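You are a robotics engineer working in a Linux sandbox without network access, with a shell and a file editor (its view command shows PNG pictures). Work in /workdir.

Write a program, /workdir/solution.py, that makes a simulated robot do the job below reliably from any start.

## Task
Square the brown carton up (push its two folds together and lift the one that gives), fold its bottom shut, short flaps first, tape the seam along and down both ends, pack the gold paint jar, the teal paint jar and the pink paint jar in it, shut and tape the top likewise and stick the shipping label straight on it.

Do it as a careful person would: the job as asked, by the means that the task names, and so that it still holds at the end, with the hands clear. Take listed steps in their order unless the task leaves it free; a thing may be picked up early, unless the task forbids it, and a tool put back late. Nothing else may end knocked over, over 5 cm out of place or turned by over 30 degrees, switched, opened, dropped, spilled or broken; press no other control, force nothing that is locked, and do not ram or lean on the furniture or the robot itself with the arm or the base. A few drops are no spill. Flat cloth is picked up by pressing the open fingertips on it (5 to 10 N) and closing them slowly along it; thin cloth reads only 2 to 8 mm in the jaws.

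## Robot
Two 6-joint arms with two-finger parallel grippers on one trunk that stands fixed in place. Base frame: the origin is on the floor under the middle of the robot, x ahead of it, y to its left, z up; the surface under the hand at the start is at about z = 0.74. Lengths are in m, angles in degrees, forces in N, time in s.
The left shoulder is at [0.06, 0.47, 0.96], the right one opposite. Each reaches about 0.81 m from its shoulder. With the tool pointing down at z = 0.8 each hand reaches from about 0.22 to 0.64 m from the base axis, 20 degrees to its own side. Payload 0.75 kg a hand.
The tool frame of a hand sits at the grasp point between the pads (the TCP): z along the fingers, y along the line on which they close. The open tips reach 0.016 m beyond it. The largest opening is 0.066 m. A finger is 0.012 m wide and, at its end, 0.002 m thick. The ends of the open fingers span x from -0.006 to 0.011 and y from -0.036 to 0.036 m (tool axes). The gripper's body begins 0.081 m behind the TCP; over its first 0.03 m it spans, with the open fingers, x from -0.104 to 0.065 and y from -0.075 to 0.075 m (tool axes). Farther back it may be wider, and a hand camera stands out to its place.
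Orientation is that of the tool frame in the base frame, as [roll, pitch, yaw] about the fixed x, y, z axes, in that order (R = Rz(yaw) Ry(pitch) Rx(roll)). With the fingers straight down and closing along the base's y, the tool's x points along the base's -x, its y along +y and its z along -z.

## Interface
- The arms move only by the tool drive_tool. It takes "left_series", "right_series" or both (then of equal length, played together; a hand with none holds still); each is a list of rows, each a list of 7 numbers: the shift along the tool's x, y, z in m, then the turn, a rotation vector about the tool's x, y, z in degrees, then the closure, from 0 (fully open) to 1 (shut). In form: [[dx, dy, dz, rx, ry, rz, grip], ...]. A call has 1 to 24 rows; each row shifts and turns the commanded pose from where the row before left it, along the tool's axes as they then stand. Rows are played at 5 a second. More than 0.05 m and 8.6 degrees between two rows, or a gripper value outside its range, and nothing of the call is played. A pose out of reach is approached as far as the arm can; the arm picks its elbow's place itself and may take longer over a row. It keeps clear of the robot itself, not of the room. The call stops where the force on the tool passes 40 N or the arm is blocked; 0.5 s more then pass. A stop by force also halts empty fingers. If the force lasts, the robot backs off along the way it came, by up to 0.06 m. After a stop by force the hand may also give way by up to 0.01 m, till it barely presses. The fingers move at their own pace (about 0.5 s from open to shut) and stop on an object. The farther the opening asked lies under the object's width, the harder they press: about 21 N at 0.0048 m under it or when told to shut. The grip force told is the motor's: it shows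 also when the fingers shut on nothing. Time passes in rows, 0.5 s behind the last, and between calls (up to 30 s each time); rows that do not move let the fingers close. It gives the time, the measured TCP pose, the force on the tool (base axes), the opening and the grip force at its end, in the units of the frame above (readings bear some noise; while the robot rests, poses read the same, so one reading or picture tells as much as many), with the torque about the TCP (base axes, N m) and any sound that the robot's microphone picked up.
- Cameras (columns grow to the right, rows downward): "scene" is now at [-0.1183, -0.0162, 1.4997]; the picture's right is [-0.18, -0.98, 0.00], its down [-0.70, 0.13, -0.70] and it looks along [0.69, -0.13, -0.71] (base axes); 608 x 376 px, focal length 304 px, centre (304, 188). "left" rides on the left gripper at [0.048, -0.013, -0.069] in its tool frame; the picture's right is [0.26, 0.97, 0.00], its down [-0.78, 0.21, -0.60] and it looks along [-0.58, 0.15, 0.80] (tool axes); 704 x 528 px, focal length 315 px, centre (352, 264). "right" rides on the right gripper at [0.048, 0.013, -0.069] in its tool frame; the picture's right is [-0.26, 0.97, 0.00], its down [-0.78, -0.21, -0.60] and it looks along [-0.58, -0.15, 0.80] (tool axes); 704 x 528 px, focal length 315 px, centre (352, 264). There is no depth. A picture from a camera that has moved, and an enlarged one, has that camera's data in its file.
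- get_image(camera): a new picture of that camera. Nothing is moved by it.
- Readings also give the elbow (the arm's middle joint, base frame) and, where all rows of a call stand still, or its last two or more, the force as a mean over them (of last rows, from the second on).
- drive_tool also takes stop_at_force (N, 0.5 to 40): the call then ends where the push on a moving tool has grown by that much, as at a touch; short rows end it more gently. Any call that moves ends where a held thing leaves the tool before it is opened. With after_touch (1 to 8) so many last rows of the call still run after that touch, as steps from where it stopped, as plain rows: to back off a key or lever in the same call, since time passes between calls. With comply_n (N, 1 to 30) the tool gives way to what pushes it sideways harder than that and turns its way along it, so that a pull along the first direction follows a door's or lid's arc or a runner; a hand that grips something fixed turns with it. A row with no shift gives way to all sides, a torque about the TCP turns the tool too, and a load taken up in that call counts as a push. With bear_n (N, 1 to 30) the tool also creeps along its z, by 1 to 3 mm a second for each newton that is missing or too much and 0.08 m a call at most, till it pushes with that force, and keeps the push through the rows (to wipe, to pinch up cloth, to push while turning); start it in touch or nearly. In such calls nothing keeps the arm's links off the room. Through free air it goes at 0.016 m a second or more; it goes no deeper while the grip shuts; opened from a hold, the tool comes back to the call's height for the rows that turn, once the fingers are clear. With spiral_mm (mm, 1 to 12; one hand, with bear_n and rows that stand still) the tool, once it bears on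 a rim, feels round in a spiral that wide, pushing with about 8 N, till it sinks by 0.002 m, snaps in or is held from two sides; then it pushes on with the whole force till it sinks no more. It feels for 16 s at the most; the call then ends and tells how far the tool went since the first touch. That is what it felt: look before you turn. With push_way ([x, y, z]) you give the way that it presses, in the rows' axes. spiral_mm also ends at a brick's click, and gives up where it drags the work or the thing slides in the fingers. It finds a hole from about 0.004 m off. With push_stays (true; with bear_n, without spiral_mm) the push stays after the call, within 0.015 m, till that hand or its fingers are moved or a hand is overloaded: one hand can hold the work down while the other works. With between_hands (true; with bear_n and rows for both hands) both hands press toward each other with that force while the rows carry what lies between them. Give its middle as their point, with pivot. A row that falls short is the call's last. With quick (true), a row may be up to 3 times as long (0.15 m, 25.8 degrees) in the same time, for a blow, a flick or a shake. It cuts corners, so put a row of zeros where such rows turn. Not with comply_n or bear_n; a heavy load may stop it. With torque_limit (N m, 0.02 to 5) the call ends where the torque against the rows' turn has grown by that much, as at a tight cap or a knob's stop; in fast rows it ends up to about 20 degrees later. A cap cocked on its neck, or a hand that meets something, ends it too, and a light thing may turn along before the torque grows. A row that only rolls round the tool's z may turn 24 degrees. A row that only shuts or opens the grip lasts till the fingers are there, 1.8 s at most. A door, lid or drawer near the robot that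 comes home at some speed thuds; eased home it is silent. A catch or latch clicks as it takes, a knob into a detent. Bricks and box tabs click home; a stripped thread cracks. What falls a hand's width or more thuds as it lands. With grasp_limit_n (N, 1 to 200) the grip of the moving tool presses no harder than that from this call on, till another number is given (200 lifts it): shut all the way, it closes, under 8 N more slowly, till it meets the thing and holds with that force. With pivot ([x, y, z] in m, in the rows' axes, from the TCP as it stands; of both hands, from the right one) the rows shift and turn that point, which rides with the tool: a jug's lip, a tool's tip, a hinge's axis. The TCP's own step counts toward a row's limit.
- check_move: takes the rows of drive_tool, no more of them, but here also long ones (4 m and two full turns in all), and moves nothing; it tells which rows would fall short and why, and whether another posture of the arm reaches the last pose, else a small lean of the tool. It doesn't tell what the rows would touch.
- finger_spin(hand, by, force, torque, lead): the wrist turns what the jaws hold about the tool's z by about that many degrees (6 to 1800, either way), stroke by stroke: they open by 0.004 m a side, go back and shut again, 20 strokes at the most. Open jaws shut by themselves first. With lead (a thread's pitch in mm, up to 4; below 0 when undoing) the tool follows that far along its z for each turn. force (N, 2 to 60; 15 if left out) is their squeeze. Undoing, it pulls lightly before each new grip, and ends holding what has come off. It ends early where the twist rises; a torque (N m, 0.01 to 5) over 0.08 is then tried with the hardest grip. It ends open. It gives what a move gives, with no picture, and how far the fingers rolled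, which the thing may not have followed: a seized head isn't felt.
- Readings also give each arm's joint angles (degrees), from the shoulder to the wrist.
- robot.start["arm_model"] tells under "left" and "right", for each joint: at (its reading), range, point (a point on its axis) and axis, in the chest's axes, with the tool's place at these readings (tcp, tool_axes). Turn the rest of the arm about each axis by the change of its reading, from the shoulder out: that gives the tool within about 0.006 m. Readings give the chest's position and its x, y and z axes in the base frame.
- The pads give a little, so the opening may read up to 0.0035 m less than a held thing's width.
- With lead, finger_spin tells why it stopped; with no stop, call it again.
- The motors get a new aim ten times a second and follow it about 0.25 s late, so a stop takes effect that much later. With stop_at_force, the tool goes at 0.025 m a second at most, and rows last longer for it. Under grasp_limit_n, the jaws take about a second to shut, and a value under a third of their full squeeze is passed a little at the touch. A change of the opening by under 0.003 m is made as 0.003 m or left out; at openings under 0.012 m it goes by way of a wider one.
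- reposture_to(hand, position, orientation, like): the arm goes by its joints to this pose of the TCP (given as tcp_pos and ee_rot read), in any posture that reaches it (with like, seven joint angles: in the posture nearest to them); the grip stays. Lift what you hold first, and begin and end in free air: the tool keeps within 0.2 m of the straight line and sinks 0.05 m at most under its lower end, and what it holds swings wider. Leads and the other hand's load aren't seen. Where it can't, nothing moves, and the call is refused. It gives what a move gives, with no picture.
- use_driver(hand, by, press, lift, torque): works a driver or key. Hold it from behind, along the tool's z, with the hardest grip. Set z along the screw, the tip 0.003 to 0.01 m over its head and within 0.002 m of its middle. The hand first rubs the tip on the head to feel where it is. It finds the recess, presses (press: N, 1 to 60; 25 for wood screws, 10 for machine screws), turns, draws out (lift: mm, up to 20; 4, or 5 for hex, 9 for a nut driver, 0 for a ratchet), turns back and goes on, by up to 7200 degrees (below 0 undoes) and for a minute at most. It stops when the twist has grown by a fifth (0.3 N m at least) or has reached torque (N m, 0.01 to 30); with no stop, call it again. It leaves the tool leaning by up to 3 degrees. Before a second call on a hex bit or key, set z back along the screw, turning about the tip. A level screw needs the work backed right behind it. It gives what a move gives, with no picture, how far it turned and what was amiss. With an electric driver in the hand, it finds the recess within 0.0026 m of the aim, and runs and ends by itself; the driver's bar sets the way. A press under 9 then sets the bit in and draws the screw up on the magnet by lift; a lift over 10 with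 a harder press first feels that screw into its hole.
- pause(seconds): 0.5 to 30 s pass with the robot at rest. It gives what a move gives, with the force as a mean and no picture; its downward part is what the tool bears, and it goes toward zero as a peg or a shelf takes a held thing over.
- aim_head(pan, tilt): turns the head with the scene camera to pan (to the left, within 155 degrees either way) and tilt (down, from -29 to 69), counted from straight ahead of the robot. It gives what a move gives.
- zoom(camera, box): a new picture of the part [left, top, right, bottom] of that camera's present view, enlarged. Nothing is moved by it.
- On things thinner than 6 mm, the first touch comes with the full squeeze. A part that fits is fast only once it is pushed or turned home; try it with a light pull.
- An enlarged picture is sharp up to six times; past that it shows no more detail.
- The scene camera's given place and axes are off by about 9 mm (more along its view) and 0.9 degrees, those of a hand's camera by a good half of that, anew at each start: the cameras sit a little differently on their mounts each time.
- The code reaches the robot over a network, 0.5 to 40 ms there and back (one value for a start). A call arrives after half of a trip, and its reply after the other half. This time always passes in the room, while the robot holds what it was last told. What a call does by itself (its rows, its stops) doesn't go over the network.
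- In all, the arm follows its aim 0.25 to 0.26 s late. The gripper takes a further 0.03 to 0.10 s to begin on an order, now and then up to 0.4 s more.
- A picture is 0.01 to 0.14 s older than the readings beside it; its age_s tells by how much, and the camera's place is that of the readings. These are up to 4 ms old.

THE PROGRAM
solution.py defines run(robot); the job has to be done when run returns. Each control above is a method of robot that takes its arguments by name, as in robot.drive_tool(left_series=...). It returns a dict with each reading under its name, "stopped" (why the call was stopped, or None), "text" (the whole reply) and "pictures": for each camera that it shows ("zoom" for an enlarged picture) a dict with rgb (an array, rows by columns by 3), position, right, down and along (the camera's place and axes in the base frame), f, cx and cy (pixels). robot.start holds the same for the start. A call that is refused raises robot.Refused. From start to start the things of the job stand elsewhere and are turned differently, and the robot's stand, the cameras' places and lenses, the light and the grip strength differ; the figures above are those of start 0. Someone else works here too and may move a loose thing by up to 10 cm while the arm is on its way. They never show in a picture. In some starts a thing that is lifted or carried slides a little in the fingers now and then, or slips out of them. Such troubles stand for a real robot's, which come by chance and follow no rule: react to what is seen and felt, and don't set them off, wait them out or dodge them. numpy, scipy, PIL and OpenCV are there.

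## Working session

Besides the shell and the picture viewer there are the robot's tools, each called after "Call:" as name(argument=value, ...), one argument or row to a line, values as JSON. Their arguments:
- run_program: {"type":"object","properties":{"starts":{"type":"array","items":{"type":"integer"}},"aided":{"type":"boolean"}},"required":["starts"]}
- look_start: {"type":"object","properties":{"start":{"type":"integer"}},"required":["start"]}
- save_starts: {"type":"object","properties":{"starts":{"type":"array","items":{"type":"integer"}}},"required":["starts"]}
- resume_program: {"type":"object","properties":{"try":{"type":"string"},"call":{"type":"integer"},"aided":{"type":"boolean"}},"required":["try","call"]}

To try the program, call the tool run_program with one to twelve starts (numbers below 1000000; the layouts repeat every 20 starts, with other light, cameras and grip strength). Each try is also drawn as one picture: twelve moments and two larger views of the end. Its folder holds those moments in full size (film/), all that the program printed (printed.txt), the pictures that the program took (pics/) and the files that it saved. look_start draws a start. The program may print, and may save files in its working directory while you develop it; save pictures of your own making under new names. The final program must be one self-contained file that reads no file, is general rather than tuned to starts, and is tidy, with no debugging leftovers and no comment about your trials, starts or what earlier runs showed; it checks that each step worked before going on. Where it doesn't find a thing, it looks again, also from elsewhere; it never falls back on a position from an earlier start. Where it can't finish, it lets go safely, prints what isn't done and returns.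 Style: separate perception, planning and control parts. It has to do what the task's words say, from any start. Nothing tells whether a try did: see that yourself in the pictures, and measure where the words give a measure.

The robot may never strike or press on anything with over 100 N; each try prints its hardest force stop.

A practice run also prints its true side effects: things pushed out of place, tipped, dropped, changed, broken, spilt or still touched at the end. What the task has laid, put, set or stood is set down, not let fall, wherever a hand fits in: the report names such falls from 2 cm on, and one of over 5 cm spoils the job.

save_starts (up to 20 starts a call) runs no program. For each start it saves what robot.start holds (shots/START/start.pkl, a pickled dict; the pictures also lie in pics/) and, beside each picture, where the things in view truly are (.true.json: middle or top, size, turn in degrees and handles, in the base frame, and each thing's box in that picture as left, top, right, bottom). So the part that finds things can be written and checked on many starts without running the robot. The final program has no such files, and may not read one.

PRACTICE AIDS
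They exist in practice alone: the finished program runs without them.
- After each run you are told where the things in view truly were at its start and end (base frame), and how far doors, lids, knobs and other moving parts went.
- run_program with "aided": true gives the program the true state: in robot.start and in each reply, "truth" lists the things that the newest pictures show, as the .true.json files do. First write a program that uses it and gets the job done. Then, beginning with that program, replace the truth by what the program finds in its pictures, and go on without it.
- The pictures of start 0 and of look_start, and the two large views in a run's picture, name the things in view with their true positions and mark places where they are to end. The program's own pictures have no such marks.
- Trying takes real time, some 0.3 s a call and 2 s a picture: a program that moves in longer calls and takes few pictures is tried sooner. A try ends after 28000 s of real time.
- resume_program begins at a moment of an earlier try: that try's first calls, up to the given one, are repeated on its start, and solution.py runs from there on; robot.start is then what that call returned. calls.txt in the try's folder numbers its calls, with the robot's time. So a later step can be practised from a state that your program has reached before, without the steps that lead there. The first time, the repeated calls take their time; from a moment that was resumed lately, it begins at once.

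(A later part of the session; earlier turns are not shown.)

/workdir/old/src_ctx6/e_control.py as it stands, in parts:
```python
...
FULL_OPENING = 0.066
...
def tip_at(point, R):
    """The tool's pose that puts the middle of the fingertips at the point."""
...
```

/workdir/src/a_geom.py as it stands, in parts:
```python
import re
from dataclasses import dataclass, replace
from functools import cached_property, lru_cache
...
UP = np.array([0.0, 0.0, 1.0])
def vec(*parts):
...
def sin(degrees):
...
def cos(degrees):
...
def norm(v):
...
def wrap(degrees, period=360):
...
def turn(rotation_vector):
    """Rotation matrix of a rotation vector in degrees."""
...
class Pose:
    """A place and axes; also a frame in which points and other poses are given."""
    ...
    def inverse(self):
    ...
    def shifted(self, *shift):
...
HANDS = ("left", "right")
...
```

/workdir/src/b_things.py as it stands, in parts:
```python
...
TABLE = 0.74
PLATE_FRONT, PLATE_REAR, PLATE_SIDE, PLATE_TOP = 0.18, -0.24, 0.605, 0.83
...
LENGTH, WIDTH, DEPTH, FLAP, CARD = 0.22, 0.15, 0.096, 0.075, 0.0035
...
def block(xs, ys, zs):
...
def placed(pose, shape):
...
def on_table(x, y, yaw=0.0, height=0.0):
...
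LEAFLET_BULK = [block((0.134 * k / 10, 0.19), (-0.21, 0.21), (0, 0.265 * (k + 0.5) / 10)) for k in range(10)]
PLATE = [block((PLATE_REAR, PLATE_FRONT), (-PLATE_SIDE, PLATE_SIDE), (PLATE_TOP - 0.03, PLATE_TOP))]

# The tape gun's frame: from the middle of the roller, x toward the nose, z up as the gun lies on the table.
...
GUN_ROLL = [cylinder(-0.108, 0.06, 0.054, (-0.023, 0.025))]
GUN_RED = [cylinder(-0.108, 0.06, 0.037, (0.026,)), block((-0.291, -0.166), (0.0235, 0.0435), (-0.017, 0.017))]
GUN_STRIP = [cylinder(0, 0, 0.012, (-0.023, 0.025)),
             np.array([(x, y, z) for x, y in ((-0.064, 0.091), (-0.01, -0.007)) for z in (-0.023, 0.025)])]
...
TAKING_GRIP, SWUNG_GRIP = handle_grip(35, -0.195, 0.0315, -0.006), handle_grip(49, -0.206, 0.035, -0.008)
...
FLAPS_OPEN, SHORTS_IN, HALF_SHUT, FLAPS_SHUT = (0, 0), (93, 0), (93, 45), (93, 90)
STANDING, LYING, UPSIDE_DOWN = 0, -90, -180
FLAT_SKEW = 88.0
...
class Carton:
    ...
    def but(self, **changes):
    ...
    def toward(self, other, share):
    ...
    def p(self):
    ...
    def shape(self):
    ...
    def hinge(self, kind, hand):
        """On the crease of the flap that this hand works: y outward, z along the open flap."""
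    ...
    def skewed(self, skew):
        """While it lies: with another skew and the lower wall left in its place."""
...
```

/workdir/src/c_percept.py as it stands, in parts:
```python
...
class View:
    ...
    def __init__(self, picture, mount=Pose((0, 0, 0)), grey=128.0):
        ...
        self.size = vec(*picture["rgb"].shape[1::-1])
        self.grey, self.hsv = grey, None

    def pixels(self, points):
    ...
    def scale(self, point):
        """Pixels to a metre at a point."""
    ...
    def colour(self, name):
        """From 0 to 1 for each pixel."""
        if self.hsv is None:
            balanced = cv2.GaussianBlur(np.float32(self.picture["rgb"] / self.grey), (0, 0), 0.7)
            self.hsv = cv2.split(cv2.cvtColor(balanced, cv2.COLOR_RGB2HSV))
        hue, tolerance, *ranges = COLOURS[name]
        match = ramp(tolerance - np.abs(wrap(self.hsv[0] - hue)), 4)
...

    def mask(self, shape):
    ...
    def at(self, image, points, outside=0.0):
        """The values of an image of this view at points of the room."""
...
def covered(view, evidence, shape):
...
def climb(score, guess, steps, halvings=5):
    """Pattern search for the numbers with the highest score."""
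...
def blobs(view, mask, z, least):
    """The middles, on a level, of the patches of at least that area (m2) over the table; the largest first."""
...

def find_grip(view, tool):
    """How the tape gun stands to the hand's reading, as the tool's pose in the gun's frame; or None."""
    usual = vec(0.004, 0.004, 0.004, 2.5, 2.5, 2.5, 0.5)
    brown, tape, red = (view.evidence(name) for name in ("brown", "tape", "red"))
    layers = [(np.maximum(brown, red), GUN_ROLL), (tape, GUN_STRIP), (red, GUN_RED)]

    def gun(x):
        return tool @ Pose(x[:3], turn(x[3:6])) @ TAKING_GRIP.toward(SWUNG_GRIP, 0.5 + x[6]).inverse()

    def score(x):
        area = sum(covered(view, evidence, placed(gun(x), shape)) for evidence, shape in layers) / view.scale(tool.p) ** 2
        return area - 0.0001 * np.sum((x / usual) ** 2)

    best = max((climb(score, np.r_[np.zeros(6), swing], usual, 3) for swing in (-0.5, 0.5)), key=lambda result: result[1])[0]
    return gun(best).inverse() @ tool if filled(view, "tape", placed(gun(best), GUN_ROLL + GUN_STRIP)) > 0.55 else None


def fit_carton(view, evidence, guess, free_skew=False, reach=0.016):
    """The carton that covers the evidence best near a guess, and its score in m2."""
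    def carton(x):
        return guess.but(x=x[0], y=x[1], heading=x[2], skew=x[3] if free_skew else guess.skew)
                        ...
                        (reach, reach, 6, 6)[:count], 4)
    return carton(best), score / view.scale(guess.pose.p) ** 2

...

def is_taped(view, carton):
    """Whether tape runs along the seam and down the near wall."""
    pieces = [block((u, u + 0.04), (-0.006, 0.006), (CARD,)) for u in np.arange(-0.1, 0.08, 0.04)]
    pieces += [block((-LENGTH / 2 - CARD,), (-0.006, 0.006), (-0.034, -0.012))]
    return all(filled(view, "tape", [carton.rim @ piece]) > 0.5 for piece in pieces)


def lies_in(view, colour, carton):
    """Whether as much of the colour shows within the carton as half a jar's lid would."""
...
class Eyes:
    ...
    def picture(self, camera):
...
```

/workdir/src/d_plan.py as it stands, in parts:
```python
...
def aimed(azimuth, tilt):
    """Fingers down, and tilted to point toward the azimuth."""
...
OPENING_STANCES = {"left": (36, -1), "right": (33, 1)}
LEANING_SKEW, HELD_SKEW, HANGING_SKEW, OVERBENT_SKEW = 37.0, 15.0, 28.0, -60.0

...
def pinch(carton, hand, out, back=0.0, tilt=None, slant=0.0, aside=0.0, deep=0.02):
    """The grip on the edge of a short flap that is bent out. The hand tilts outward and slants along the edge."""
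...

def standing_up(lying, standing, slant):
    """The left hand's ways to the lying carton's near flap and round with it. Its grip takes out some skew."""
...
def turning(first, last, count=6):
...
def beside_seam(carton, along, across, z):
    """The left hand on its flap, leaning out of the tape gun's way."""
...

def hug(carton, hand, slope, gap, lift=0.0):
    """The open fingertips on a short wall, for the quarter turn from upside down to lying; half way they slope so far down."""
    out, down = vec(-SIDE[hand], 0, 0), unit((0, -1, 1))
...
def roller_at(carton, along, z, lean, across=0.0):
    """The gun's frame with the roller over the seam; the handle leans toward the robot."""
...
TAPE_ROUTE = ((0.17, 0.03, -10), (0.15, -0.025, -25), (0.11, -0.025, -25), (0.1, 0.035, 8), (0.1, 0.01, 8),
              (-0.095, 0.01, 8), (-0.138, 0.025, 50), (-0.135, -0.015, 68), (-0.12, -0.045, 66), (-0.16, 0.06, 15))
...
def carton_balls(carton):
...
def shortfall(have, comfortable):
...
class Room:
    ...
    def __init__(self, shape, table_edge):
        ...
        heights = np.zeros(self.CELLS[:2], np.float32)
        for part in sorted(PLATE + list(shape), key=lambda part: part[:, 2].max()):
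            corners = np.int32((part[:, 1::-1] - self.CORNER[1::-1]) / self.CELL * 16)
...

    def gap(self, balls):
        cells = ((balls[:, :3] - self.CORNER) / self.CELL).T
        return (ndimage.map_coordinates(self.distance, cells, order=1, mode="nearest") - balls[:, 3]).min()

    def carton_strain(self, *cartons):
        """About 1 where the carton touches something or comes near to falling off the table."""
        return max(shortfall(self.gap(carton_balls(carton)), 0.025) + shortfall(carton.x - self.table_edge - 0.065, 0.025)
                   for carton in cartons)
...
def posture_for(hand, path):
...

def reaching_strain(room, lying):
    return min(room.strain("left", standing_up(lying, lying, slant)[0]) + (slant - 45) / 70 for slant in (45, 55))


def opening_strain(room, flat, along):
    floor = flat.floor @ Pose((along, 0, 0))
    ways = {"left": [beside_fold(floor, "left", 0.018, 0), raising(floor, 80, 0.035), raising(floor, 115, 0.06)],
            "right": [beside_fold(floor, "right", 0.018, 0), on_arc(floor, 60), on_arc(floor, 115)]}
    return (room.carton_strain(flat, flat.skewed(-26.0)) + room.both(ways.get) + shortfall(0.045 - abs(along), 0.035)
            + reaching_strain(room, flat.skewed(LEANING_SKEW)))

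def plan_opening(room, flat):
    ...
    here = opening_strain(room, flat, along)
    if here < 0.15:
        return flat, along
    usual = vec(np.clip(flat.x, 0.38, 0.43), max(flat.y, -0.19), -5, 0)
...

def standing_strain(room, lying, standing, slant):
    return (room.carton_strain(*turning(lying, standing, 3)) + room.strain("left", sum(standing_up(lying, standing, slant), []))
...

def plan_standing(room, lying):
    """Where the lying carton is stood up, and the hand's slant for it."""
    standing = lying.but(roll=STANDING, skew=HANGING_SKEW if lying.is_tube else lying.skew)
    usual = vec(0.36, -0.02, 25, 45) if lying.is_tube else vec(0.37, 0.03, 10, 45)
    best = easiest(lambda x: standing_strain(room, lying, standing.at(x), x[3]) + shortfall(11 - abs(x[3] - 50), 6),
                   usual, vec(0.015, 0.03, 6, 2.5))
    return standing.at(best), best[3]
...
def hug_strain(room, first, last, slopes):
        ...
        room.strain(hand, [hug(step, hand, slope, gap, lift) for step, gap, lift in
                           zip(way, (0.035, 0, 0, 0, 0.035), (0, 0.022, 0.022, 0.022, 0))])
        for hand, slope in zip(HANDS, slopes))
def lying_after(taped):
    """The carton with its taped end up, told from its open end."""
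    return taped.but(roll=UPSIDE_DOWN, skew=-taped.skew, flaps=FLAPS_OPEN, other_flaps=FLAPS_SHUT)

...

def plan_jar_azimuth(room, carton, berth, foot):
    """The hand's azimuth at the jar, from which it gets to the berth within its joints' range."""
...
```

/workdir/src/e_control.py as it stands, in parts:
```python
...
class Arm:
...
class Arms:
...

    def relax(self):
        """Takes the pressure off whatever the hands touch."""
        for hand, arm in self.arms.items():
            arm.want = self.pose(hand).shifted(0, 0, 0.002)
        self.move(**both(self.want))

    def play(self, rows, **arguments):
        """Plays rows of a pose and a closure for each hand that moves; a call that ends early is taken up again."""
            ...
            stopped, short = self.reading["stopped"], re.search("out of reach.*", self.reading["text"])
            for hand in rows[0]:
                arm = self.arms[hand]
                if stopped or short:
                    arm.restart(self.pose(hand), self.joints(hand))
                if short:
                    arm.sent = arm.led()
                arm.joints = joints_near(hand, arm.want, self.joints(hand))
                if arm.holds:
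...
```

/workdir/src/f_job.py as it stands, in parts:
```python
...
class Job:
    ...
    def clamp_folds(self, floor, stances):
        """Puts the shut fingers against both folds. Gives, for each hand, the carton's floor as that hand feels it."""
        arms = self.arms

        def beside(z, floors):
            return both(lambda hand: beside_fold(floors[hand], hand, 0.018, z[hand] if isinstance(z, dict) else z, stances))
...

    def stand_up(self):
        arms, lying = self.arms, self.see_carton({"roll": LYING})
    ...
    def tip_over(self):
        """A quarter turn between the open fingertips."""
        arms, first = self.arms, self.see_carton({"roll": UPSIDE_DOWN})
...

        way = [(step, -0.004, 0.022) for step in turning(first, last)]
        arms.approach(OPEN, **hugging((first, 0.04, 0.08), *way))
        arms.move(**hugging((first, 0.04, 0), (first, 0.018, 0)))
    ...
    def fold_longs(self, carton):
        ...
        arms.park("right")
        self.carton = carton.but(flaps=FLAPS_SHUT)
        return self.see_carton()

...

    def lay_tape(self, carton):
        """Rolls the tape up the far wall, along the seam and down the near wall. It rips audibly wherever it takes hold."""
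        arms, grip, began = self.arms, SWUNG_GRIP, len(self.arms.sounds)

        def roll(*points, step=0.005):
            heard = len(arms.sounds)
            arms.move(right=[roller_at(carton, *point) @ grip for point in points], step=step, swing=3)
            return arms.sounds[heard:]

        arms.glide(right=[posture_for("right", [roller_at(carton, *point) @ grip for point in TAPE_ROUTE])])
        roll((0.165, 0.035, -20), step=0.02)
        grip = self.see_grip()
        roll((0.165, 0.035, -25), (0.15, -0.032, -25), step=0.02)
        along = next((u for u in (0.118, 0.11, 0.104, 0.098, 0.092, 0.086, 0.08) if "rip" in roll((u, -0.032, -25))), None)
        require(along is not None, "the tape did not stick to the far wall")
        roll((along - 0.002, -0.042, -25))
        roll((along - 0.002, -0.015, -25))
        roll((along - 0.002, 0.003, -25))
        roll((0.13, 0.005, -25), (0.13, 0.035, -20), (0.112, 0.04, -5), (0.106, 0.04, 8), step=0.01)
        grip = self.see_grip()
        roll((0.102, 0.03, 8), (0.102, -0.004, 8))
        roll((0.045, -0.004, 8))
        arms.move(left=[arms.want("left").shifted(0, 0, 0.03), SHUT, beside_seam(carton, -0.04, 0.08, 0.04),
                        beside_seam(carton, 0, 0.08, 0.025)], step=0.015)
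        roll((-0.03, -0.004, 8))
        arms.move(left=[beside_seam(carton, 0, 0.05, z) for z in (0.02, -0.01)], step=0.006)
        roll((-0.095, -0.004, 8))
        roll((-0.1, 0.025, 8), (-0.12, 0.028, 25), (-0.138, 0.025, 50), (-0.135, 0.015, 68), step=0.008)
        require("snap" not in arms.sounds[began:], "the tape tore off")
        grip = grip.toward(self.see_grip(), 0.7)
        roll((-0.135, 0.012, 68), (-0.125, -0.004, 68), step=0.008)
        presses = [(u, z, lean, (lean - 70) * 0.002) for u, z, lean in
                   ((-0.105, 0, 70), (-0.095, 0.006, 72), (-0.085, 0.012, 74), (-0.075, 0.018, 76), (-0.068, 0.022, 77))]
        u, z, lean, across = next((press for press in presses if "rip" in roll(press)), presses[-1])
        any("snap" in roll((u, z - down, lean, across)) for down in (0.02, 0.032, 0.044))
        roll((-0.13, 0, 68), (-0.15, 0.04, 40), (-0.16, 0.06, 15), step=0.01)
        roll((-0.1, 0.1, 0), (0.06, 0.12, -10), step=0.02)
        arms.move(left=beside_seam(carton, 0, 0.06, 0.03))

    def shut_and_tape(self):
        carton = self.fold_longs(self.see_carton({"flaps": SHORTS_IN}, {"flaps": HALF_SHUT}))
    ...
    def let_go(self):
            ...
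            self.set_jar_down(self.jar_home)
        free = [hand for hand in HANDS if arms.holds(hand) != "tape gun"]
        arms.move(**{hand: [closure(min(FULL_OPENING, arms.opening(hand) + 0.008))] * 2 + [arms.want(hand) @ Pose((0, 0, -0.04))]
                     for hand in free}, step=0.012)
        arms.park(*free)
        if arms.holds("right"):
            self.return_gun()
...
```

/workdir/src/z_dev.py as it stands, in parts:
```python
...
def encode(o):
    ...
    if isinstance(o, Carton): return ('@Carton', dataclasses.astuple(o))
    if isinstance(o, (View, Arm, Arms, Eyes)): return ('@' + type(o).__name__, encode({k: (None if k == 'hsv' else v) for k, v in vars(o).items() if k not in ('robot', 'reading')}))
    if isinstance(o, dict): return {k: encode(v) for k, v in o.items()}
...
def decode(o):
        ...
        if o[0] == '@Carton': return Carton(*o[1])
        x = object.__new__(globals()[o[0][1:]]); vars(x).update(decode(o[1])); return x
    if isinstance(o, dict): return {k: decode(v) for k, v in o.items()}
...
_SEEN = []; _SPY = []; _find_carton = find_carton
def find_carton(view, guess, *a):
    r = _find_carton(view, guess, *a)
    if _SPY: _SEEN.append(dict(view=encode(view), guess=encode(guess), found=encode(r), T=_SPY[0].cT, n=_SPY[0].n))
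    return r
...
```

View /workdir/v/a.png

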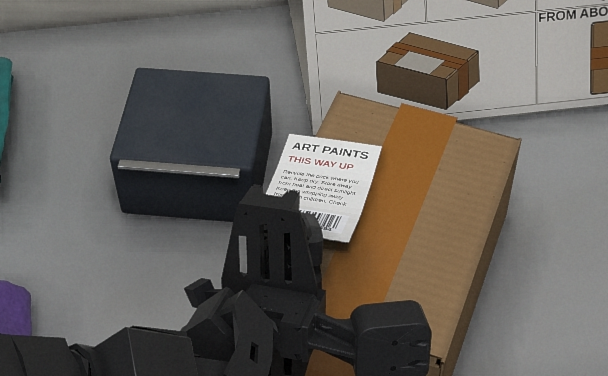

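```bash
cd /workdir && cat tools/ed.py && cat > /tmp/e.py <<'E'
exec(open('tools/ed.py').read())
# ---- perception
redef('c_','def find_grip','''def find_grip(view, tool):
    """How the tape gun stands to the hand's reading, as the tool's pose in the gun's frame; or None.

    A picture does not tell how far off a thing is; that is settled by how much each number usually varies.
    """
    usual = vec(0.018, 0.003, 0.004, 2.5, 2.5, 1, 0.5)
    brown, tape, red = (view.evidence(name) for name in ("brown", "tape", "red"))
    layers = [(np.maximum(brown, red), GUN_ROLL), (np.maximum(tape, -0.3 * brown - 0.5 * (brown < 0)), GUN_STRIP), (red, GUN_RED)]

    def gun(x):
        grip = TAKING_GRIP.toward(SWUNG_GRIP, 0.5 + x[6])
        return tool @ Pose((0, 0, 0), grip.R.T) @ Pose(x[:3], turn(x[3:6])) @ Pose(-grip.p)

    def score(x):
        area = sum(covered(view, evidence, placed(gun(x), shape)) for evidence, shape in layers) / view.scale(tool.p) ** 2
        return area - 0.0001 * np.sum((x / usual) ** 2)

    best = max((climb(score, np.r_[np.zeros(6), swing], usual, 3) for swing in (-0.5, 0.5)), key=lambda result: result[1])[0]
    return gun(best).inverse() @ tool if filled(view, "vivid", placed(gun(best), GUN_ROLL + GUN_RED)) > 0.7 else None
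''')
sub('c_','''(np.maximum(tape, -0.3 * brown - 0.5 * (brown < 0)), GUN_STRIP)''','(tape, GUN_STRIP)')
sub('c_','and its score in m2."""','and its score in pixels."""')
sub('c_','return carton(best), score / view.scale(guess.pose.p) ** 2','return carton(best), score')
redef('c_','def find_carton','''def belied(view, carton):
    """Whether the upper side looks wrong for the carton's state. An open end is dark, and the bottom has tape on it."""
    patch = on_table(*carton.place) @ block((-0.05, 0.05), (-0.06, 0.06), (carton.shape[..., 2].max() - TABLE,))
    dark = np.quantile(view.at(view.hsv[2], np.linspace(np.linspace(*patch[:2], 12), np.linspace(*patch[2:], 12), 12)), 0.3) < 0.82
    if carton.roll == STANDING:
        return dark == (carton.flaps == FLAPS_SHUT)
    return dark or (filled(view, "tape", [patch]) > 0.2) != (carton.roll == UPSIDE_DOWN)


def find_carton(view, expected, *others):
    """The carton in the state that fits best, near where it is expected or at any patch of card; or None."""
    evidence = view.evidence("brown")
    elsewhere = (point[:2] for point in blobs(view, view.colour("card"), expected.p[2], 0.015)[:3])
    for x, y in (expected.p[:2], *elsewhere):
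        fits = [fit_carton(view, evidence, guess.but(x=x, y=y), guess.may_shear) for guess in (expected, *others)]
        merits = [score * (1 + 0.03 * (k == 0) - 0.2 * belied(view, fit)) for k, (fit, score) in enumerate(fits)]
        carton, score = fits[np.argmax(merits)]
        inside = view.mask(carton.shape)
        around = view.mask(carton.p + 1.2 * (carton.shape - carton.p)) - inside
        if (carton.x > 0.22 and score > 0.35 * inside.sum() and filled(view, "brown", carton.shape) > 0.85
                and cv2.mean(view.colour("card"), around)[0] < 0.35):
            return carton
    return None
''')
redef('c_','def is_taped','''def is_taped(view, carton):
    """Whether tape, which is richer in colour than the card beside it, runs along the seam and down the near wall."""
    pieces = [block((u, u + 0.04), (-0.006, 0.006), (CARD,)) for u in np.arange(-0.1, 0.08, 0.04)]
    pieces += [block((-LENGTH / 2 - CARD,), (-0.006, 0.006), (-0.03, -0.01))]
    right, seam, left = (vec(*(cv2.mean(view.hsv[1], view.mask([carton.rim @ (piece + (0, y, 0))]))[0] for piece in pieces))
                         for y in (-0.055, 0, 0.055))
    return all(seam > 0.6 * (left + right))
''')
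sub('c_','''        self.grey, self.hsv = grey, None
''','''        self.grey = grey

    @cached_property
    def hsv(self):
        balanced = cv2.GaussianBlur(np.float32(self.picture["rgb"] / self.grey), (0, 0), 0.7)
        return cv2.split(cv2.cvtColor(balanced, cv2.COLOR_RGB2HSV))
''')
sub('c_','''        if self.hsv is None:
            balanced = cv2.GaussianBlur(np.float32(self.picture["rgb"] / self.grey), (0, 0), 0.7)
            self.hsv = cv2.split(cv2.cvtColor(balanced, cv2.COLOR_RGB2HSV))
''','')
sub('z_',"encode({k: (None if k == 'hsv' else v) for k, v in vars(o).items() if k not in ('robot', 'reading')})","encode({k: v for k, v in vars(o).items() if k not in ('robot', 'reading', 'hsv')})")
sub('z_',"vars(x).update(decode(o[1])); return x","vars(x).update(decode(o[1])); vars(x).pop('hsv', 0); return x")
sub('z_',"guess=encode(guess), found","guess=encode(guess), others=encode(list(a)), found")
E
python3 /tmp/e.py && cat > tools/refit.py <<'E'
"""re-run find_carton on the recorded looks of runs"""
exec(open('tools/st.py').read())
from multiprocessing import Pool
def one(r):
    out=[]
    for s in pickle.load(open(r+'/seen.pkl','rb')):
        v=decode(s['view']); g=decode(s['guess']); t=true_carton(s['T'],not g.is_tube)
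        if 'others' in s: o=decode(s['others'])
        elif g.roll==STANDING and g.flaps==FLAPS_OPEN: o=[g.but(roll=LYING)]
        elif g.roll==LYING and g.skew!=FLAT_SKEW: o=[g.but(roll=STANDING)]+([] if g.is_tube else [g.but(roll=UPSIDE_DOWN)])
        elif g.roll==UPSIDE_DOWN: o=[g.but(roll=LYING)]
        else: o=[]
        c=_find_carton(v,g,*o); old=decode(s['found'])
        if not t: continue
        if c is None: out.append(f"{r[-7:]} #{s['n']} NONE (old {old and mm(old.p-t[0].p)})"); continue
        e=c.p-t[0].p; sh=fit_carton(v,v.evidence('brown'),c,reach=1e-4)[1]/v.mask(c.shape).sum()
        if norm(e)>.009 or abs(wrap(c.roll-heading_roll(t[0])[1]))>10 or sh<.6 or belied(v,c): out.append(f"{r[-7:]} #{s['n']} roll{c.roll:.0f} fl{c.flaps[1]} true{ii(heading_roll(t[0]))} err{mm(e)} share{sh:.2f} belied {belied(v,c)}")
    return out
if __name__=='__main__':
    with Pool(2) as p:
        for o in p.map(one,sorted(glob.glob(f'runs/{sys.argv[1]}_*'))): print(*o,sep='\n') if o else 0
E
time python3 tools/refit.py 102
```

```text
def sub(name, old, new):
    import glob
    path=glob.glob(f'/workdir/src/{name}*.py')[0]; s=open(path).read(); assert s.count(old)==1, (path, s.count(old), old); open(path,'w').write(s.replace(old,new))
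def redef(name, head, new):
    """replace the def/class that begins with head (including its indentation) up to the next line of no deeper indentation"""
    import glob,re
    path=glob.glob(f'/workdir/src/{name}*.py')[0]; L=open(path).read().split('\n'); k=[i for i,l in enumerate(L) if l.startswith(head)]; assert len(k)==1,(head,k); k=k[0]
    ind=len(head)-len(head.lstrip()); e=k+1
    while e<len(L) and (not L[e].strip() or len(L[e])-len(L[e].lstrip())>ind): e+=1
    while not L[e-1].strip(): e-=1
    if new.strip(): L[k:e]=new.strip('\n').split('\n')
    else:
        while e<len(L) and not L[e].strip(): e+=1
        L[k:e]=[]
    open(path,'w').write('\n'.join(L))
start20 #180 NONE (old None)
start20 #182 NONE (old [-126 172 -61])
start20 #184 NONE (old None)
start20 #186 NONE (old None)
start20 #188 NONE (old None)
start20 #190 NONE (old [-104 -35 -57])
start21 #60 roll-90 fl0 true[-9 -90 0] err[-2 2 0] share0.97 belied True
start23 #244 roll0 fl90 true[54 0 0] err[-1 -4 -1] share0.79 belied True
start23 #284 roll0 fl90 true[54 0 0] err[0 -4 -1] share0.91 belied True
start23 #297 roll0 fl90 true[54 0 0] err[0 -4 -1] share0.78 belied True
start23 #337 roll0 fl90 true[53 0 0] err[-1 -4 -1] share0.90 belied True
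start23 #350 roll0 fl90 true[53 0 0] err[-2 -4 -1] share0.79 belied True
start24 #202 roll0 fl90 true[49 0 0] err[-1 2 -1] share0.79 belied True
start24 #427 roll0 fl90 true[49 0 0] err[-2 1 2] share0.70 belied True
start24 #505 roll0 fl90 true[49 0 0] err[-2 0 2] share0.70 belied True
start24 #583 roll0 fl90 true[50 0 0] err[0 0 2] share0.70 belied True
start25 #206 roll0 fl90 true[52 0 0] err[-1 -1 -1] share0.79 belied True
start26 #230 roll0 fl90 true[51 0 0] err[-2 6 -1] share0.77 belied True
start26 #270 roll0 fl90 true[51 0 0] err[1 3 -1] share0.91 belied True
start26 #283 roll0 fl90 true[51 0 0] err[-1 5 -1] share0.76 belied True
start26 #323 roll0 fl90 true[52 0 0] err[1 2 -1] share0.90 belied True
start26 #336 roll0 fl90 true[51 0 0] err[-2 5 -1] share0.78 belied True
start27 #242 roll0 fl90 true[55 0 0] err[3 2 -1] share0.77 belied True
start27 #465 roll0 fl90 true[60 0 0] err[-1 1 2] share0.65 belied True
start28 #209 roll0 fl90 true[58 0 0] err[1 -2 -1] share0.74 belied True
start28 #251 roll0 fl90 true[58 0 0] err[2 -2 -1] share0.91 belied True
start28 #264 roll0 fl90 true[59 0 0] err[-1 -2 -1] share0.72 belied True
start28 #306 roll0 fl90 true[59 0 0] err[2 -3 -1] share0.91 belied True
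start28 #319 roll0 fl90 true[59 0 0] err[0 -1 -1] share0.71 belied True
start29 #219 roll0 fl90 true[50 0 0] err[-3 2 -1] share0.79 belied True
start29 #236 roll0 fl90 true[50 0 0] err[0 0 -1] share0.89 belied True
start29 #249 roll0 fl90 true[49 0 0] err[-2 3 -1] share0.79 belied True
start29 #312 roll0 fl90 true[49 0 0] err[-2 2 -1] share0.78 belied True
real	0m22.685s
user	0m37.461s
sys	0m0.654s
```

```bash
cd /workdir && cat > /tmp/t.py <<'E'
exec(open('tools/st.py').read())
for r in sorted(glob.glob('runs/102_*')):
    o=[]
    for s in pickle.load(open(r+'/seen.pkl','rb')):
        c=decode(s['found']); v=decode(s['view'])
        if c is None or c.flaps==FLAPS_SHUT: continue
        patch = on_table(*c.place) @ block((-0.05, 0.05), (-0.06, 0.06), (c.shape[..., 2].max() - TABLE,))
        q=np.quantile(v.at(v.hsv[2], np.linspace(np.linspace(*patch[:2], 12), np.linspace(*patch[2:], 12), 12)), 0.3)
        o.append((int(c.roll) if c.skew!=FLAT_SKEW else 1,round(float(q),2),s['n']))
    print(r[-7:],{k:(min(x[1:] for x in o if x[0]==k),max(x[1] for x in o if x[0]==k)) for k in {x[0] for x in o}})
E
python3 /tmp/t.py
```

```text
start20 {1: ((0.95, 58), 0.97), -90: ((0.0, 182), 1.02)}
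start21 {1: ((0.38, 60), 0.46)}
start22 {1: ((0.95, 58), 0.96), -90: ((0.55, 155), 1.01)}
start23 {0: ((0.43, 211), 0.85), 1: ((0.91, 69), 0.91), -90: ((0.95, 170), 0.95)}
start24 {0: ((0.5, 169), 1.05), 1: ((0.93, 58), 0.94), -180: ((1.08, 263), 1.08), -90: ((0.99, 137), 1.04)}
start25 {0: ((0.52, 174), 0.59), 1: ((0.94, 58), 0.95), -180: ((1.09, 267), 1.09), -90: ((0.99, 143), 1.07)}
start26 {0: ((0.53, 160), 0.85), 1: ((0.94, 58), 0.95), -90: ((1.0, 139), 1.0)}
start27 {0: ((0.54, 434), 0.62), 1: ((0.96, 57), 0.97), -180: ((1.1, 303), 1.1), -90: ((1.0, 175), 1.09)}
start28 {0: ((0.45, 154), 0.77), 1: ((0.92, 46), 0.93), -90: ((0.98, 119), 0.98)}
start29 {0: ((0.5, 187), 0.74), 1: ((0.94, 55), 0.94), -90: ((0.97, 152), 0.98)}
```

```bash
cd /workdir && cat > /tmp/t.py <<'E'
exec(open('tools/st.py').read())
ims=[]
for s in pickle.load(open('runs/102_start21/seen.pkl','rb'))[:3]:
    v=decode(s['view']); c=_find_carton(v,decode(s['guess']))
    patch = on_table(*c.place) @ block((-0.05, 0.05), (-0.06, 0.06), (c.shape[..., 2].max() - TABLE,))
    P=np.linspace(np.linspace(*patch[:2], 12), np.linspace(*patch[2:], 12), 12)
    print(s['n'],c.place,v.grey,[np.quantile(v.at(v.hsv[k],P),(.1,.3,.5,.9)).round(2) for k in (1,2)],filled(v,'tape',[patch])); ims.append(v.picture['rgb'][...,::-1].copy())
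sys.path.insert(0,'tools'); from mont import mont
mont(ims[:2],'v/a.png',2,500)
E
python3 /tmp/t.py
```

```text
58 [  0.3966  -0.2948 -10.125 ] [133.8143 131.1569 127.618 ] [array([0.4 , 0.41, 0.41, 0.42]), array([0.89, 0.94, 0.96, 0.99])] 0.0
60 [  0.3963  -0.2951 -10.125 ] [133.8143 131.1569 127.618 ] [array([0.  , 0.  , 0.4 , 0.42]), array([0.  , 0.  , 0.94, 0.98])] 0.0
74 [  0.3965  -0.2962 -10.125 ] [133.8143 131.1569 127.618 ] [array([0.4 , 0.41, 0.41, 0.42]), array([0.89, 0.94, 0.95, 0.98])] 0.0
```

View /workdir/v/a.png

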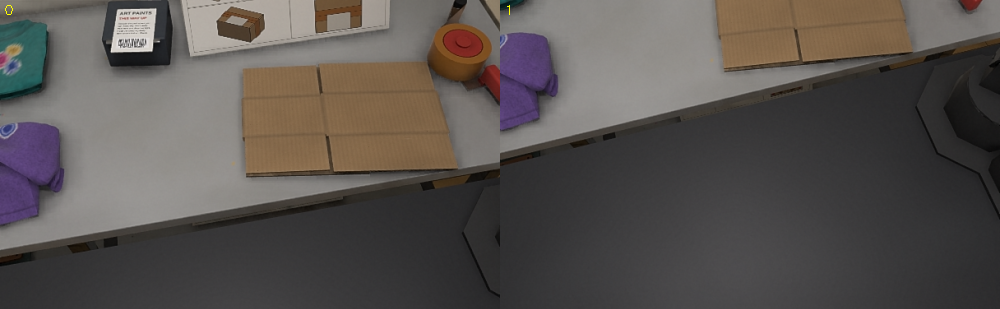

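```bash
cd /workdir && cat tools/study.py tools/lay.py && cat > /tmp/e.py <<'E'
exec(open('tools/ed.py').read())
redef('d_','def standing_up','''def shoving(lying, by, up=0.0):
    """The open jaws against the edge of the lying carton's upper flap."""
    edge = lying.pose @ (0, WIDTH / 2 * cos(lying.skew) - 0.018, DEPTH / 2 + FLAP + 0.012 - by)
    return tip_at(edge + up * UP, aimed(lying.heading, 8))


def shoved(lying, by):
    return lying.but(x=lying.x + by * cos(lying.heading), y=lying.y + by * sin(lying.heading))


def standing_up(lying, standing):
    """The left hand's ways to the lying carton's near flap and round with it. Its grip takes out some skew."""
    def grip(carton, out, back=0.0):
        return pinch(carton, "left", out, back, slant=44, aside=0.027, deep=0.028)

    cartons = turning(lying.but(skew=min(lying.skew, HELD_SKEW)), standing)
    outward = 0.008 * lying.hinge("short", "left").R[:, 1] * lying.is_tube
    return ([Pose(grip(lying, 0, back).p + outward + up * UP, grip(cartons[0], 0).R) for back, up in ((0.075, 0.01), (0.06, 0), (0, 0))],
            [grip(carton, 1.5 * k).shifted(0, 0, up) for k, (carton, up) in
             enumerate(zip(cartons, (0.01, 0.025, 0.03, 0.03, 0.03, 0.03, 0.022)))])
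''')
sub('d_','for part in sorted(PLATE + list(shape), key','for part in sorted(shape, key')
sub('b_','''PLATE = [block((PLATE_REAR, PLATE_FRONT), (-PLATE_SIDE, PLATE_SIDE), (PLATE_TOP - 0.03, PLATE_TOP))]
''','')
redef('d_','    def gap','''    def gap(self, balls):
        """The least gap to anything. That to the robot's own base plate, whose place is sure, counts double."""
        things = ndimage.map_coordinates(self.distance, ((balls[:, :3] - self.CORNER) / self.CELL).T, order=1, mode="nearest")
        beyond = balls[:, [0, 2]] - (PLATE_FRONT, PLATE_TOP)
        plate = np.linalg.norm(np.maximum(beyond, 0), axis=1) + np.minimum(beyond.max(1), 0)
        return np.minimum(things - balls[:, 3], 2 * (plate - balls[:, 3])).min()
''')
sub('d_','shortfall(self.gap(carton_balls(carton)), 0.025)','shortfall(self.gap(carton_balls(carton)), 0.018)')
redef('d_','def reaching_strain','''def reaching_strain(room, lying):
    way = standing_up(lying, lying)[0]
    return room.carton_strain(lying) + room.strain("left", way + [way[1].toward(way[2], 0.6)])


def plan_shove(room, lying):
    """How far the lying carton is pushed away from the robot for the hand to get at it, and the strain with that."""
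    strains = {by: reaching_strain(room, shoved(lying, by)) + 0.1 * (by > 0) + by for by in (0, 0.02, 0.035, 0.05)}
    return min(strains.items(), key=lambda item: item[1])
''')
sub('d_','+ reaching_strain(room, flat.skewed(LEANING_SKEW)))','+ plan_shove(room, flat.skewed(LEANING_SKEW))[1])')
sub('d_','    if here < 0.15:\n','    if here < 0.25:\n')
redef('d_','def standing_strain','''def standing_strain(room, lying, standing):
    return (room.carton_strain(*turning(lying, standing, 3)[1:]) + room.strain("left", standing_up(lying, standing)[1])
            + carrying_strain(room, standing) + (0 if lying.is_tube else packing_strain(room, standing)))
''')
redef('d_','def plan_standing','''def plan_standing(room, lying):
    """Where the lying carton is stood up."""
    standing = lying.but(roll=STANDING, skew=HANGING_SKEW if lying.is_tube else 0.0)
    usual = vec(0.36, -0.02, 25) if lying.is_tube else vec(0.37, 0.03, 10)
    return standing.at(easiest(lambda x: standing_strain(room, lying, standing.at(x)), usual, vec(0.015, 0.03, 6)))
''')
sub('d_','37.0, 15.0, 28.0, -60.0','37.0, 15.0, 28.0, -63.0')
sub('d_','"""The open fingertips on a short wall, for','"""The fingertips on a short wall, for')
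sub('d_','(0, 0.022, 0.022, 0.022, 0))])','(0, HUG_LIFT, HUG_LIFT, HUG_LIFT, 0))])')
sub('d_','def hug(carton','HUG_LIFT = 0.028\n\n\ndef hug(carton')
sub('d_','skew=-taped.skew, ','')
sub('d_','''def plan_jar_azimuth''','''def plan_jar_azimuth''')
redef('f_','    def stand_up','''    def shove(self, lying, by):
        arms = self.arms
        arms.approach(OPEN, left=[shoving(lying, -0.02, 0.05), shoving(lying, by)])
        self.carton_stayed()
        self.carton = shoved(lying, by)
        arms.move(left=[shoving(lying, -0.02), shoving(lying, by), shoving(lying, by - 0.02), shoving(lying, by - 0.02, 0.05)], step=0.012)
        arms.park("left")
        return self.see_carton()

    def stand_up(self):
        arms, room, lying = self.arms, self.room(), self.see_carton({"roll": LYING})
        if lying.roll == STANDING:
            return
        by, _ = plan_shove(room, lying)
        lying = self.shove(lying, by) if by else lying
        standing = plan_standing(room, lying)
        way_to, way_round = standing_up(lying, standing)
        arms.approach(OPEN, left=way_to + way_round)
        arms.move(left=way_to[1])
        arms.settle("left")
        self.carton_stayed()
        arms.move(left=[way_to[2], SHUT, SHUT, *way_round[:2]], step=0.01, swing=5)
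        arms.hold("left", "carton")
        self.carton = standing
        arms.move(left=way_round[2:], step=0.012, swing=5)
        arms.feel(0.05, left=-UP)
        arms.move(left=[OPEN, OPEN, arms.want("left").shifted(0, 0, 0.055)], step=0.012)
        arms.park("left")
        require(self.see_carton({"roll": LYING}).roll == STANDING, "the carton does not stand")
''')
sub('f_','"""A quarter turn between the open fingertips."""','"""A quarter turn between three fingertips, two of the left hand and the shut ones of the right."""')
sub('f_','way = [(step, -0.004, 0.022) for step','way = [(step, -0.004, HUG_LIFT) for step')
sub('f_','arms.approach(OPEN, **hugging(','arms.approach({"left": OPEN, "right": SHUT}, **hugging(')
sub('f_','''        self.carton = carton.but(flaps=FLAPS_SHUT)
        return self.see_carton()''','''        self.carton = carton.but(flaps=FLAPS_SHUT, skew=0.0)
        return self.see_carton()''')
redef('f_','    def lay_tape','''    def lay_tape(self, carton):
        """Rolls the tape up the far wall, along the seam and down the near wall. It rips audibly wherever it takes hold."""
        arms, grip, began = self.arms, SWUNG_GRIP, len(self.arms.sounds)

        def roll(*points, step=0.005):
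            heard = len(arms.sounds)
            arms.move(right=[roller_at(carton, *point) @ grip for point in points], step=step, swing=3)
            return arms.sounds[heard:]

        def press(points, where):
            point = next((point for point in points if "rip" in roll(point)), None)
            require(point is not None, f"the tape did not stick to the {where}")
            return point

        arms.glide(right=[posture_for("right", [roller_at(carton, *point) @ grip for point in TAPE_ROUTE])])
        roll((0.16, 0.04, -20), step=0.02)
        grip = self.see_grip()
        roll((0.16, 0.04, -25), (0.15, -0.018, -25), step=0.02)
        along, *_ = press([(u, -0.018, -25) for u in np.arange(0.118, 0.07, -0.007)], "far wall")
        for z in (-0.036, -0.01, 0.01):
            roll((along - 0.002, z, -25))
        roll((0.13, 0.012, -25), (0.13, 0.04, -20), (0.112, 0.045, -5), (0.1, 0.045, 8), step=0.01)
        grip = self.see_grip()
        roll((0.096, 0.03, 8), step=0.01)
        z = press([(0.096, z, 8) for z in np.arange(0.008, -0.025, -0.005)], "top")[1] - 0.004
        roll((0.096, z, 8), (0.045, z, 8))
        arms.move(left=[arms.want("left").shifted(0, 0, 0.03), SHUT, beside_seam(carton, -0.04, 0.08, 0.04),
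                        beside_seam(carton, 0, 0.08, 0.025)], step=0.015)
        roll((-0.03, z, 8))
        arms.move(left=[beside_seam(carton, 0, 0.05, height) for height in (0.02, -0.01)], step=0.006)
        roll((-0.097, z, 8))
        roll((-0.1, 0.03, 8), (-0.12, 0.033, 25), (-0.138, 0.028, 50), (-0.137, 0.015, 68), step=0.008)
        require("snap" not in arms.sounds[began:], "the tape tore off")
        grip = self.see_grip()
        roll((-0.137, 0.012, 68), (-0.127, -0.002, 68), step=0.008)
        along, z, *stance = press([(-0.105 + 0.01 * k, 0.002 + 0.0055 * k, 70 + 2 * k, 0.003 + 0.004 * k) for k in range(5)], "near wall")
        any("snap" in roll((along, z - down, *stance)) for down in (0.02, 0.032, 0.044))
        roll((-0.13, 0, 68), (-0.15, 0.04, 40), (-0.16, 0.06, 15), step=0.01)
        roll((-0.1, 0.1, 0), (0.06, 0.12, -10), step=0.02)
        arms.move(left=beside_seam(carton, 0, 0.06, 0.03))
''')
sub('f_','''        free = [hand for hand in HANDS if arms.holds(hand) != "tape gun"]
        arms.move(**{hand: [closure(min(FULL_OPENING, arms.opening(hand) + 0.008))] * 2 + [arms.want(hand) @ Pose((0, 0, -0.04))]
                     for hand in free}, step=0.012)
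        arms.park(*free)
''','''        free = [hand for hand in HANDS if arms.holds(hand) != "tape gun" and hand not in arms.parked()]
        if free:
            arms.move(**{hand: [closure(min(FULL_OPENING, arms.opening(hand) + 0.008))] * 2 for hand in free})
            with suppress(Trouble):
                arms.move(**{hand: arms.want(hand) @ Pose((0, 0, -0.04)) for hand in free}, step=0.012)
            arms.park(*free)
''')
sub('f_','''        arms = self.arms
        arms.relax()
''','''        arms = self.arms
        arms.relax()
''')
sub('a_','from dataclasses','from contextlib import suppress\nfrom dataclasses')
redef('e_','    def relax','''    def relax(self):
        """Takes the pressure off whatever the hands touch."""
        busy = [hand for hand in HANDS if hand not in self.parked()]
        if busy:
            self.move(**{hand: self.pose(hand).shifted(0, 0, 0.002) for hand in busy})
''')
sub('e_','''            for hand in rows[0]:
                arm = self.arms[hand]
                if stopped or short:
                    arm.restart(self.pose(hand), self.joints(hand))
                if short:
                    arm.sent = arm.led()
''','''            for hand, arm in self.arms.items():
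                if stopped or (short and hand in rows[0]):
                    arm.restart(self.pose(hand), self.joints(hand))
                    arm.sent = arm.led() if short else arm.sent
''')
E
python3 /tmp/e.py && grep -n -B3 -A16 "stopped, short = " src/e_control.py; grep -h "!!" runs/10[012]*/log.txt | grep -v heard | sed -E 's/^#[0-9]+ //; s/[0-9.]+/N/g' | cut -c1-220 | sort | uniq -c
```

```text
exec(open('/workdir/tools/lay.py').read())
what=sys.argv[1]
for s in (map(int,sys.argv[2:]) if sys.argv[2:] else range(20)):
    t0=time.time(); L=layout(s); room=Room(L['fixed']+placed(L['gun'],GUN),L['edge']); flat=L['flat']; out=f"{s} {L['dx']},{L['dy']} flat {f3(flat)}"
    if 'o' in what:
        goal,along=plan_opening(room,flat); sl=plan_sliding(room,flat,goal); lying=goal.skewed(LEANING_SKEW); st,sn=plan_standing(room,lying)
        out+=f" slide {[ (int(a),b) for a,b in sl[0].values()]} {mm(sl[1])} {r2(sliding_strain(room,flat,goal,*sl))} | open {f3(goal)} {mm(along)} {r2(opening_strain(room,goal,along))} (reach {r2(reaching_strain(room,lying))}) | stand {f3(st)} {sn:.0f} {r2(standing_strain(room,lying,st,sn))}"
    if 't' in what:
        t1=plan_taping(room,Carton(.37,-.05,25)); u=lying_after(t1); h1,slopes=plan_hug(room,u); h2,sn=plan_standing(room,h1); t2=plan_taping(room,h2)
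        shut=t2.but(flaps=FLAPS_SHUT); lg,ls=plan_label(Room(L['fixed'][:2]+L['fixed'][4:]+[shut.shape.reshape(-1,3)],L['edge']),L['label'])
        out+=f" | tape {f3(t1)} {r2(taping_strain(room,t1))} | hug {f3(h1)} {ii(list(slopes.values()))} {r2(hug_strain(room,u,h1,list(slopes.values())))}+{r2(reaching_strain(room,h1))} | stand {f3(h2)} {sn:.0f} {r2(standing_strain(room,h1,h2,sn))} | tape {f3(t2)} {r2(taping_strain(room,t2))} | label {ii(lg)} {r2(ls)}"
    print(out,f'{time.time()-t0:.0f}s',flush=True)
exec(open('/workdir/tools/st.py').read())
import json
def layout(s):
    st=pickle.load(open(f'/workdir/shots/{s}/start.pkl','rb')); p=st['pictures']['scene']; V=View(p); V=View(p,grey=table_grey(V)); T={}
    for f in glob.glob(f'/workdir/shots/{s}/pics/*.true.json'):
        for t in json.load(open(f))['things']: T[t['name']]=t
    dx,dy=np.round(np.array(T['purple t-shirt']['centre'][:2])-(.349,.253),2) if 'purple t-shirt' in T else (0,0)
    dx,dy={17:(.05,.15),19:(.05,0)}.get(s,(dx,dy))
    t=T['shipping label']; label=Pose(t['centre'],rz(t['yaw']+90))
    if 'carton leaflet' in T: t=T['carton leaflet']; leaf=on_table(*t['centre'][:2],t['yaw']+91.5)@Pose((-.079,0,0))
    else: leaf=on_table(.556+dx,-.28+dy)
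    t=T['brown carton inside']; f=on_table(*t['top'][:2],t['yaw']+90)@(.042,-.075,0); flat=Carton(f[0],f[1],t['yaw']+90,LYING,FLAT_SKEW)
    gun=find_gun(V)
    if gun is None: gun=on_table(.55+dx,-.66+dy,5,.029)
    shirts=[np.array([(.276,.334,0),(.246,.199,0),(.409,.165,0),(.397,.361,0)])+(dx,dy,.79),block((.52+dx,.68+dx),(.19+dy,.35+dy),(.795,))]
    return dict(V=V,T=T,dx=float(dx),dy=float(dy),label=label,leaf=leaf,flat=flat,gun=gun,fixed=shirts+placed(label,FEEDER)+placed(leaf,LEAFLET_BULK),edge=.19+dx)
def terms(room,hand,poses):
    for P in poses:
        j=joints_for(hand,within_reach(hand,P)); B=arm_balls(hand,P,j); g=[room.gap(b[None]) for b in B]; k=int(np.argmin(g))
        print(f"      {hand[0]} gap {g[k]*1000:.0f}@ball{k}{mm(B[k,:3])} str {stretch(hand,P):.3f} j{ii(j)}")
f3=lambda c:mm(c.place[:2])+f'{c.heading:.0f}'
114-        while rows:
115-            series = {hand + "_series": [self.arms[hand].row_to(*row[hand]) for row in rows[:MOST_ROWS]] for hand in rows[0]}
116-            self.call("drive_tool", **series, **arguments)
117:            stopped, short = self.reading["stopped"], re.search("out of reach.*", self.reading["text"])
118-            for hand, arm in self.arms.items():
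119-                if stopped or (short and hand in rows[0]):
120-                    arm.restart(self.pose(hand), self.joints(hand))
121-                    arm.sent = arm.led() if short else arm.sent
122-                arm.joints = joints_near(hand, arm.want, self.joints(hand))
123-                if arm.holds:
124-                    self.hold(hand, arm.holds)
125-            if stopped and "left the tool" not in stopped:
126-                raise Trouble("a hand met something")
127-            breaks += bool(short)
128-            if breaks > 3:
129-                raise Trouble("a hand could not reach its place")
130-            row = re.search(r"row (\d+)", stopped or (short[0] if short else ""))
131-            rows = rows[min(int(row[1]), max(len(rows) - 1, 1)) if row else MOST_ROWS:]
132-
133-    def move(self, step=0.03, swing=6.0, **arguments):
     12 !!  left hand out of reach, approached as far as the arm can: row N (row N: joint N at its end (N is at the shoulder); short by N m and N degrees)
      3 !!  left hand out of reach, approached as far as the arm can: row N (row N: the arm would meet the robot's body; short by N m and N degrees) right hand out of reach, approached as far as the arm can: row N (row N: the ar
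     12 !!  right hand out of reach, approached as far as the arm can: row N (row N: joint N at its end (N is at the shoulder); short by N m and N degrees)
      3 !!  right hand out of reach, approached as far as the arm can: row N (row N: the arm would meet the robot's body; short by N m and N degrees)
      3 !! stopped in row N (left hand): the held thing left the tool; the commanded pose is now the measured one 
      4 !! stopped in row N (right hand): the held thing left the tool; the commanded pose is now the measured one 
```

```bash
cd /workdir && python3 - <<'E'
import pickle
H=pickle.load(open('runs/102_start27/truth.pkl','rb'))
for n in (560,566,573,574,580,585):
    t=H.get(n,{}).get('shipping label'); print(n,t)
print([k for k in H[max(H)]])
print(H[585].get('brown carton'))
E
grep -n "heard" runs/102_start27/log.txt | tail -8
```

```text
560 {'name': 'shipping label', 'centre': [0.567, 0.008, 0.815], 'size': [0.076, 0.114, 0.0], 'yaw': -98.0, 'tilt': 0, 'foot_top_z': [0.814, 0.816]}
566 {'name': 'shipping label', 'centre': [0.411, -0.071, 0.85], 'size': [0.076, 0.114, 0.0], 'yaw': -112.0, 'tilt': 10, 'foot_top_z': [0.838, 0.862]}
573 {'name': 'shipping label', 'centre': [0.411, -0.07, 0.849], 'size': [0.076, 0.114, 0.0], 'yaw': -112.0, 'tilt': 5, 'foot_top_z': [0.84, 0.858]}
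574 {'name': 'shipping label', 'centre': [0.407, -0.066, 0.841], 'size': [0.076, 0.114, 0.0], 'yaw': -113.0, 'tilt': 0, 'foot_top_z': [0.84, 0.843]}
580 {'name': 'shipping label', 'centre': [0.407, -0.066, 0.84], 'size': [0.076, 0.114, 0.0], 'yaw': -113.0, 'tilt': 0, 'foot_top_z': [0.839, 0.84]}
585 {'name': 'shipping label', 'centre': [0.406, -0.066, 0.84], 'size': [0.076, 0.114, 0.0], 'yaw': -113.0, 'tilt': 0, 'foot_top_z': [0.84, 0.84]}
['brown carton', 'gold paint jar', 'brown carton inside', 'teal paint jar', 'pink paint jar', 'shipping label']
{'name': 'brown carton', 'centre': [0.421, -0.051, 0.79], 'size': [0.22, 0.096, 0.004], 'yaw': -28.0, 'tilt': 90, 'foot_top_z': [0.742, 0.838]}
493:#490 !!  heard: rip, rip
496:#492 !!  heard: rip, rip
499:#494 !!  heard: rip, rip
507:#501 !!  heard: rip
509:#502 !!  heard: rip
511:#503 !!  heard: rip
513:#504 !!  heard: snap, rip
515:#505 !!  heard: snap
```

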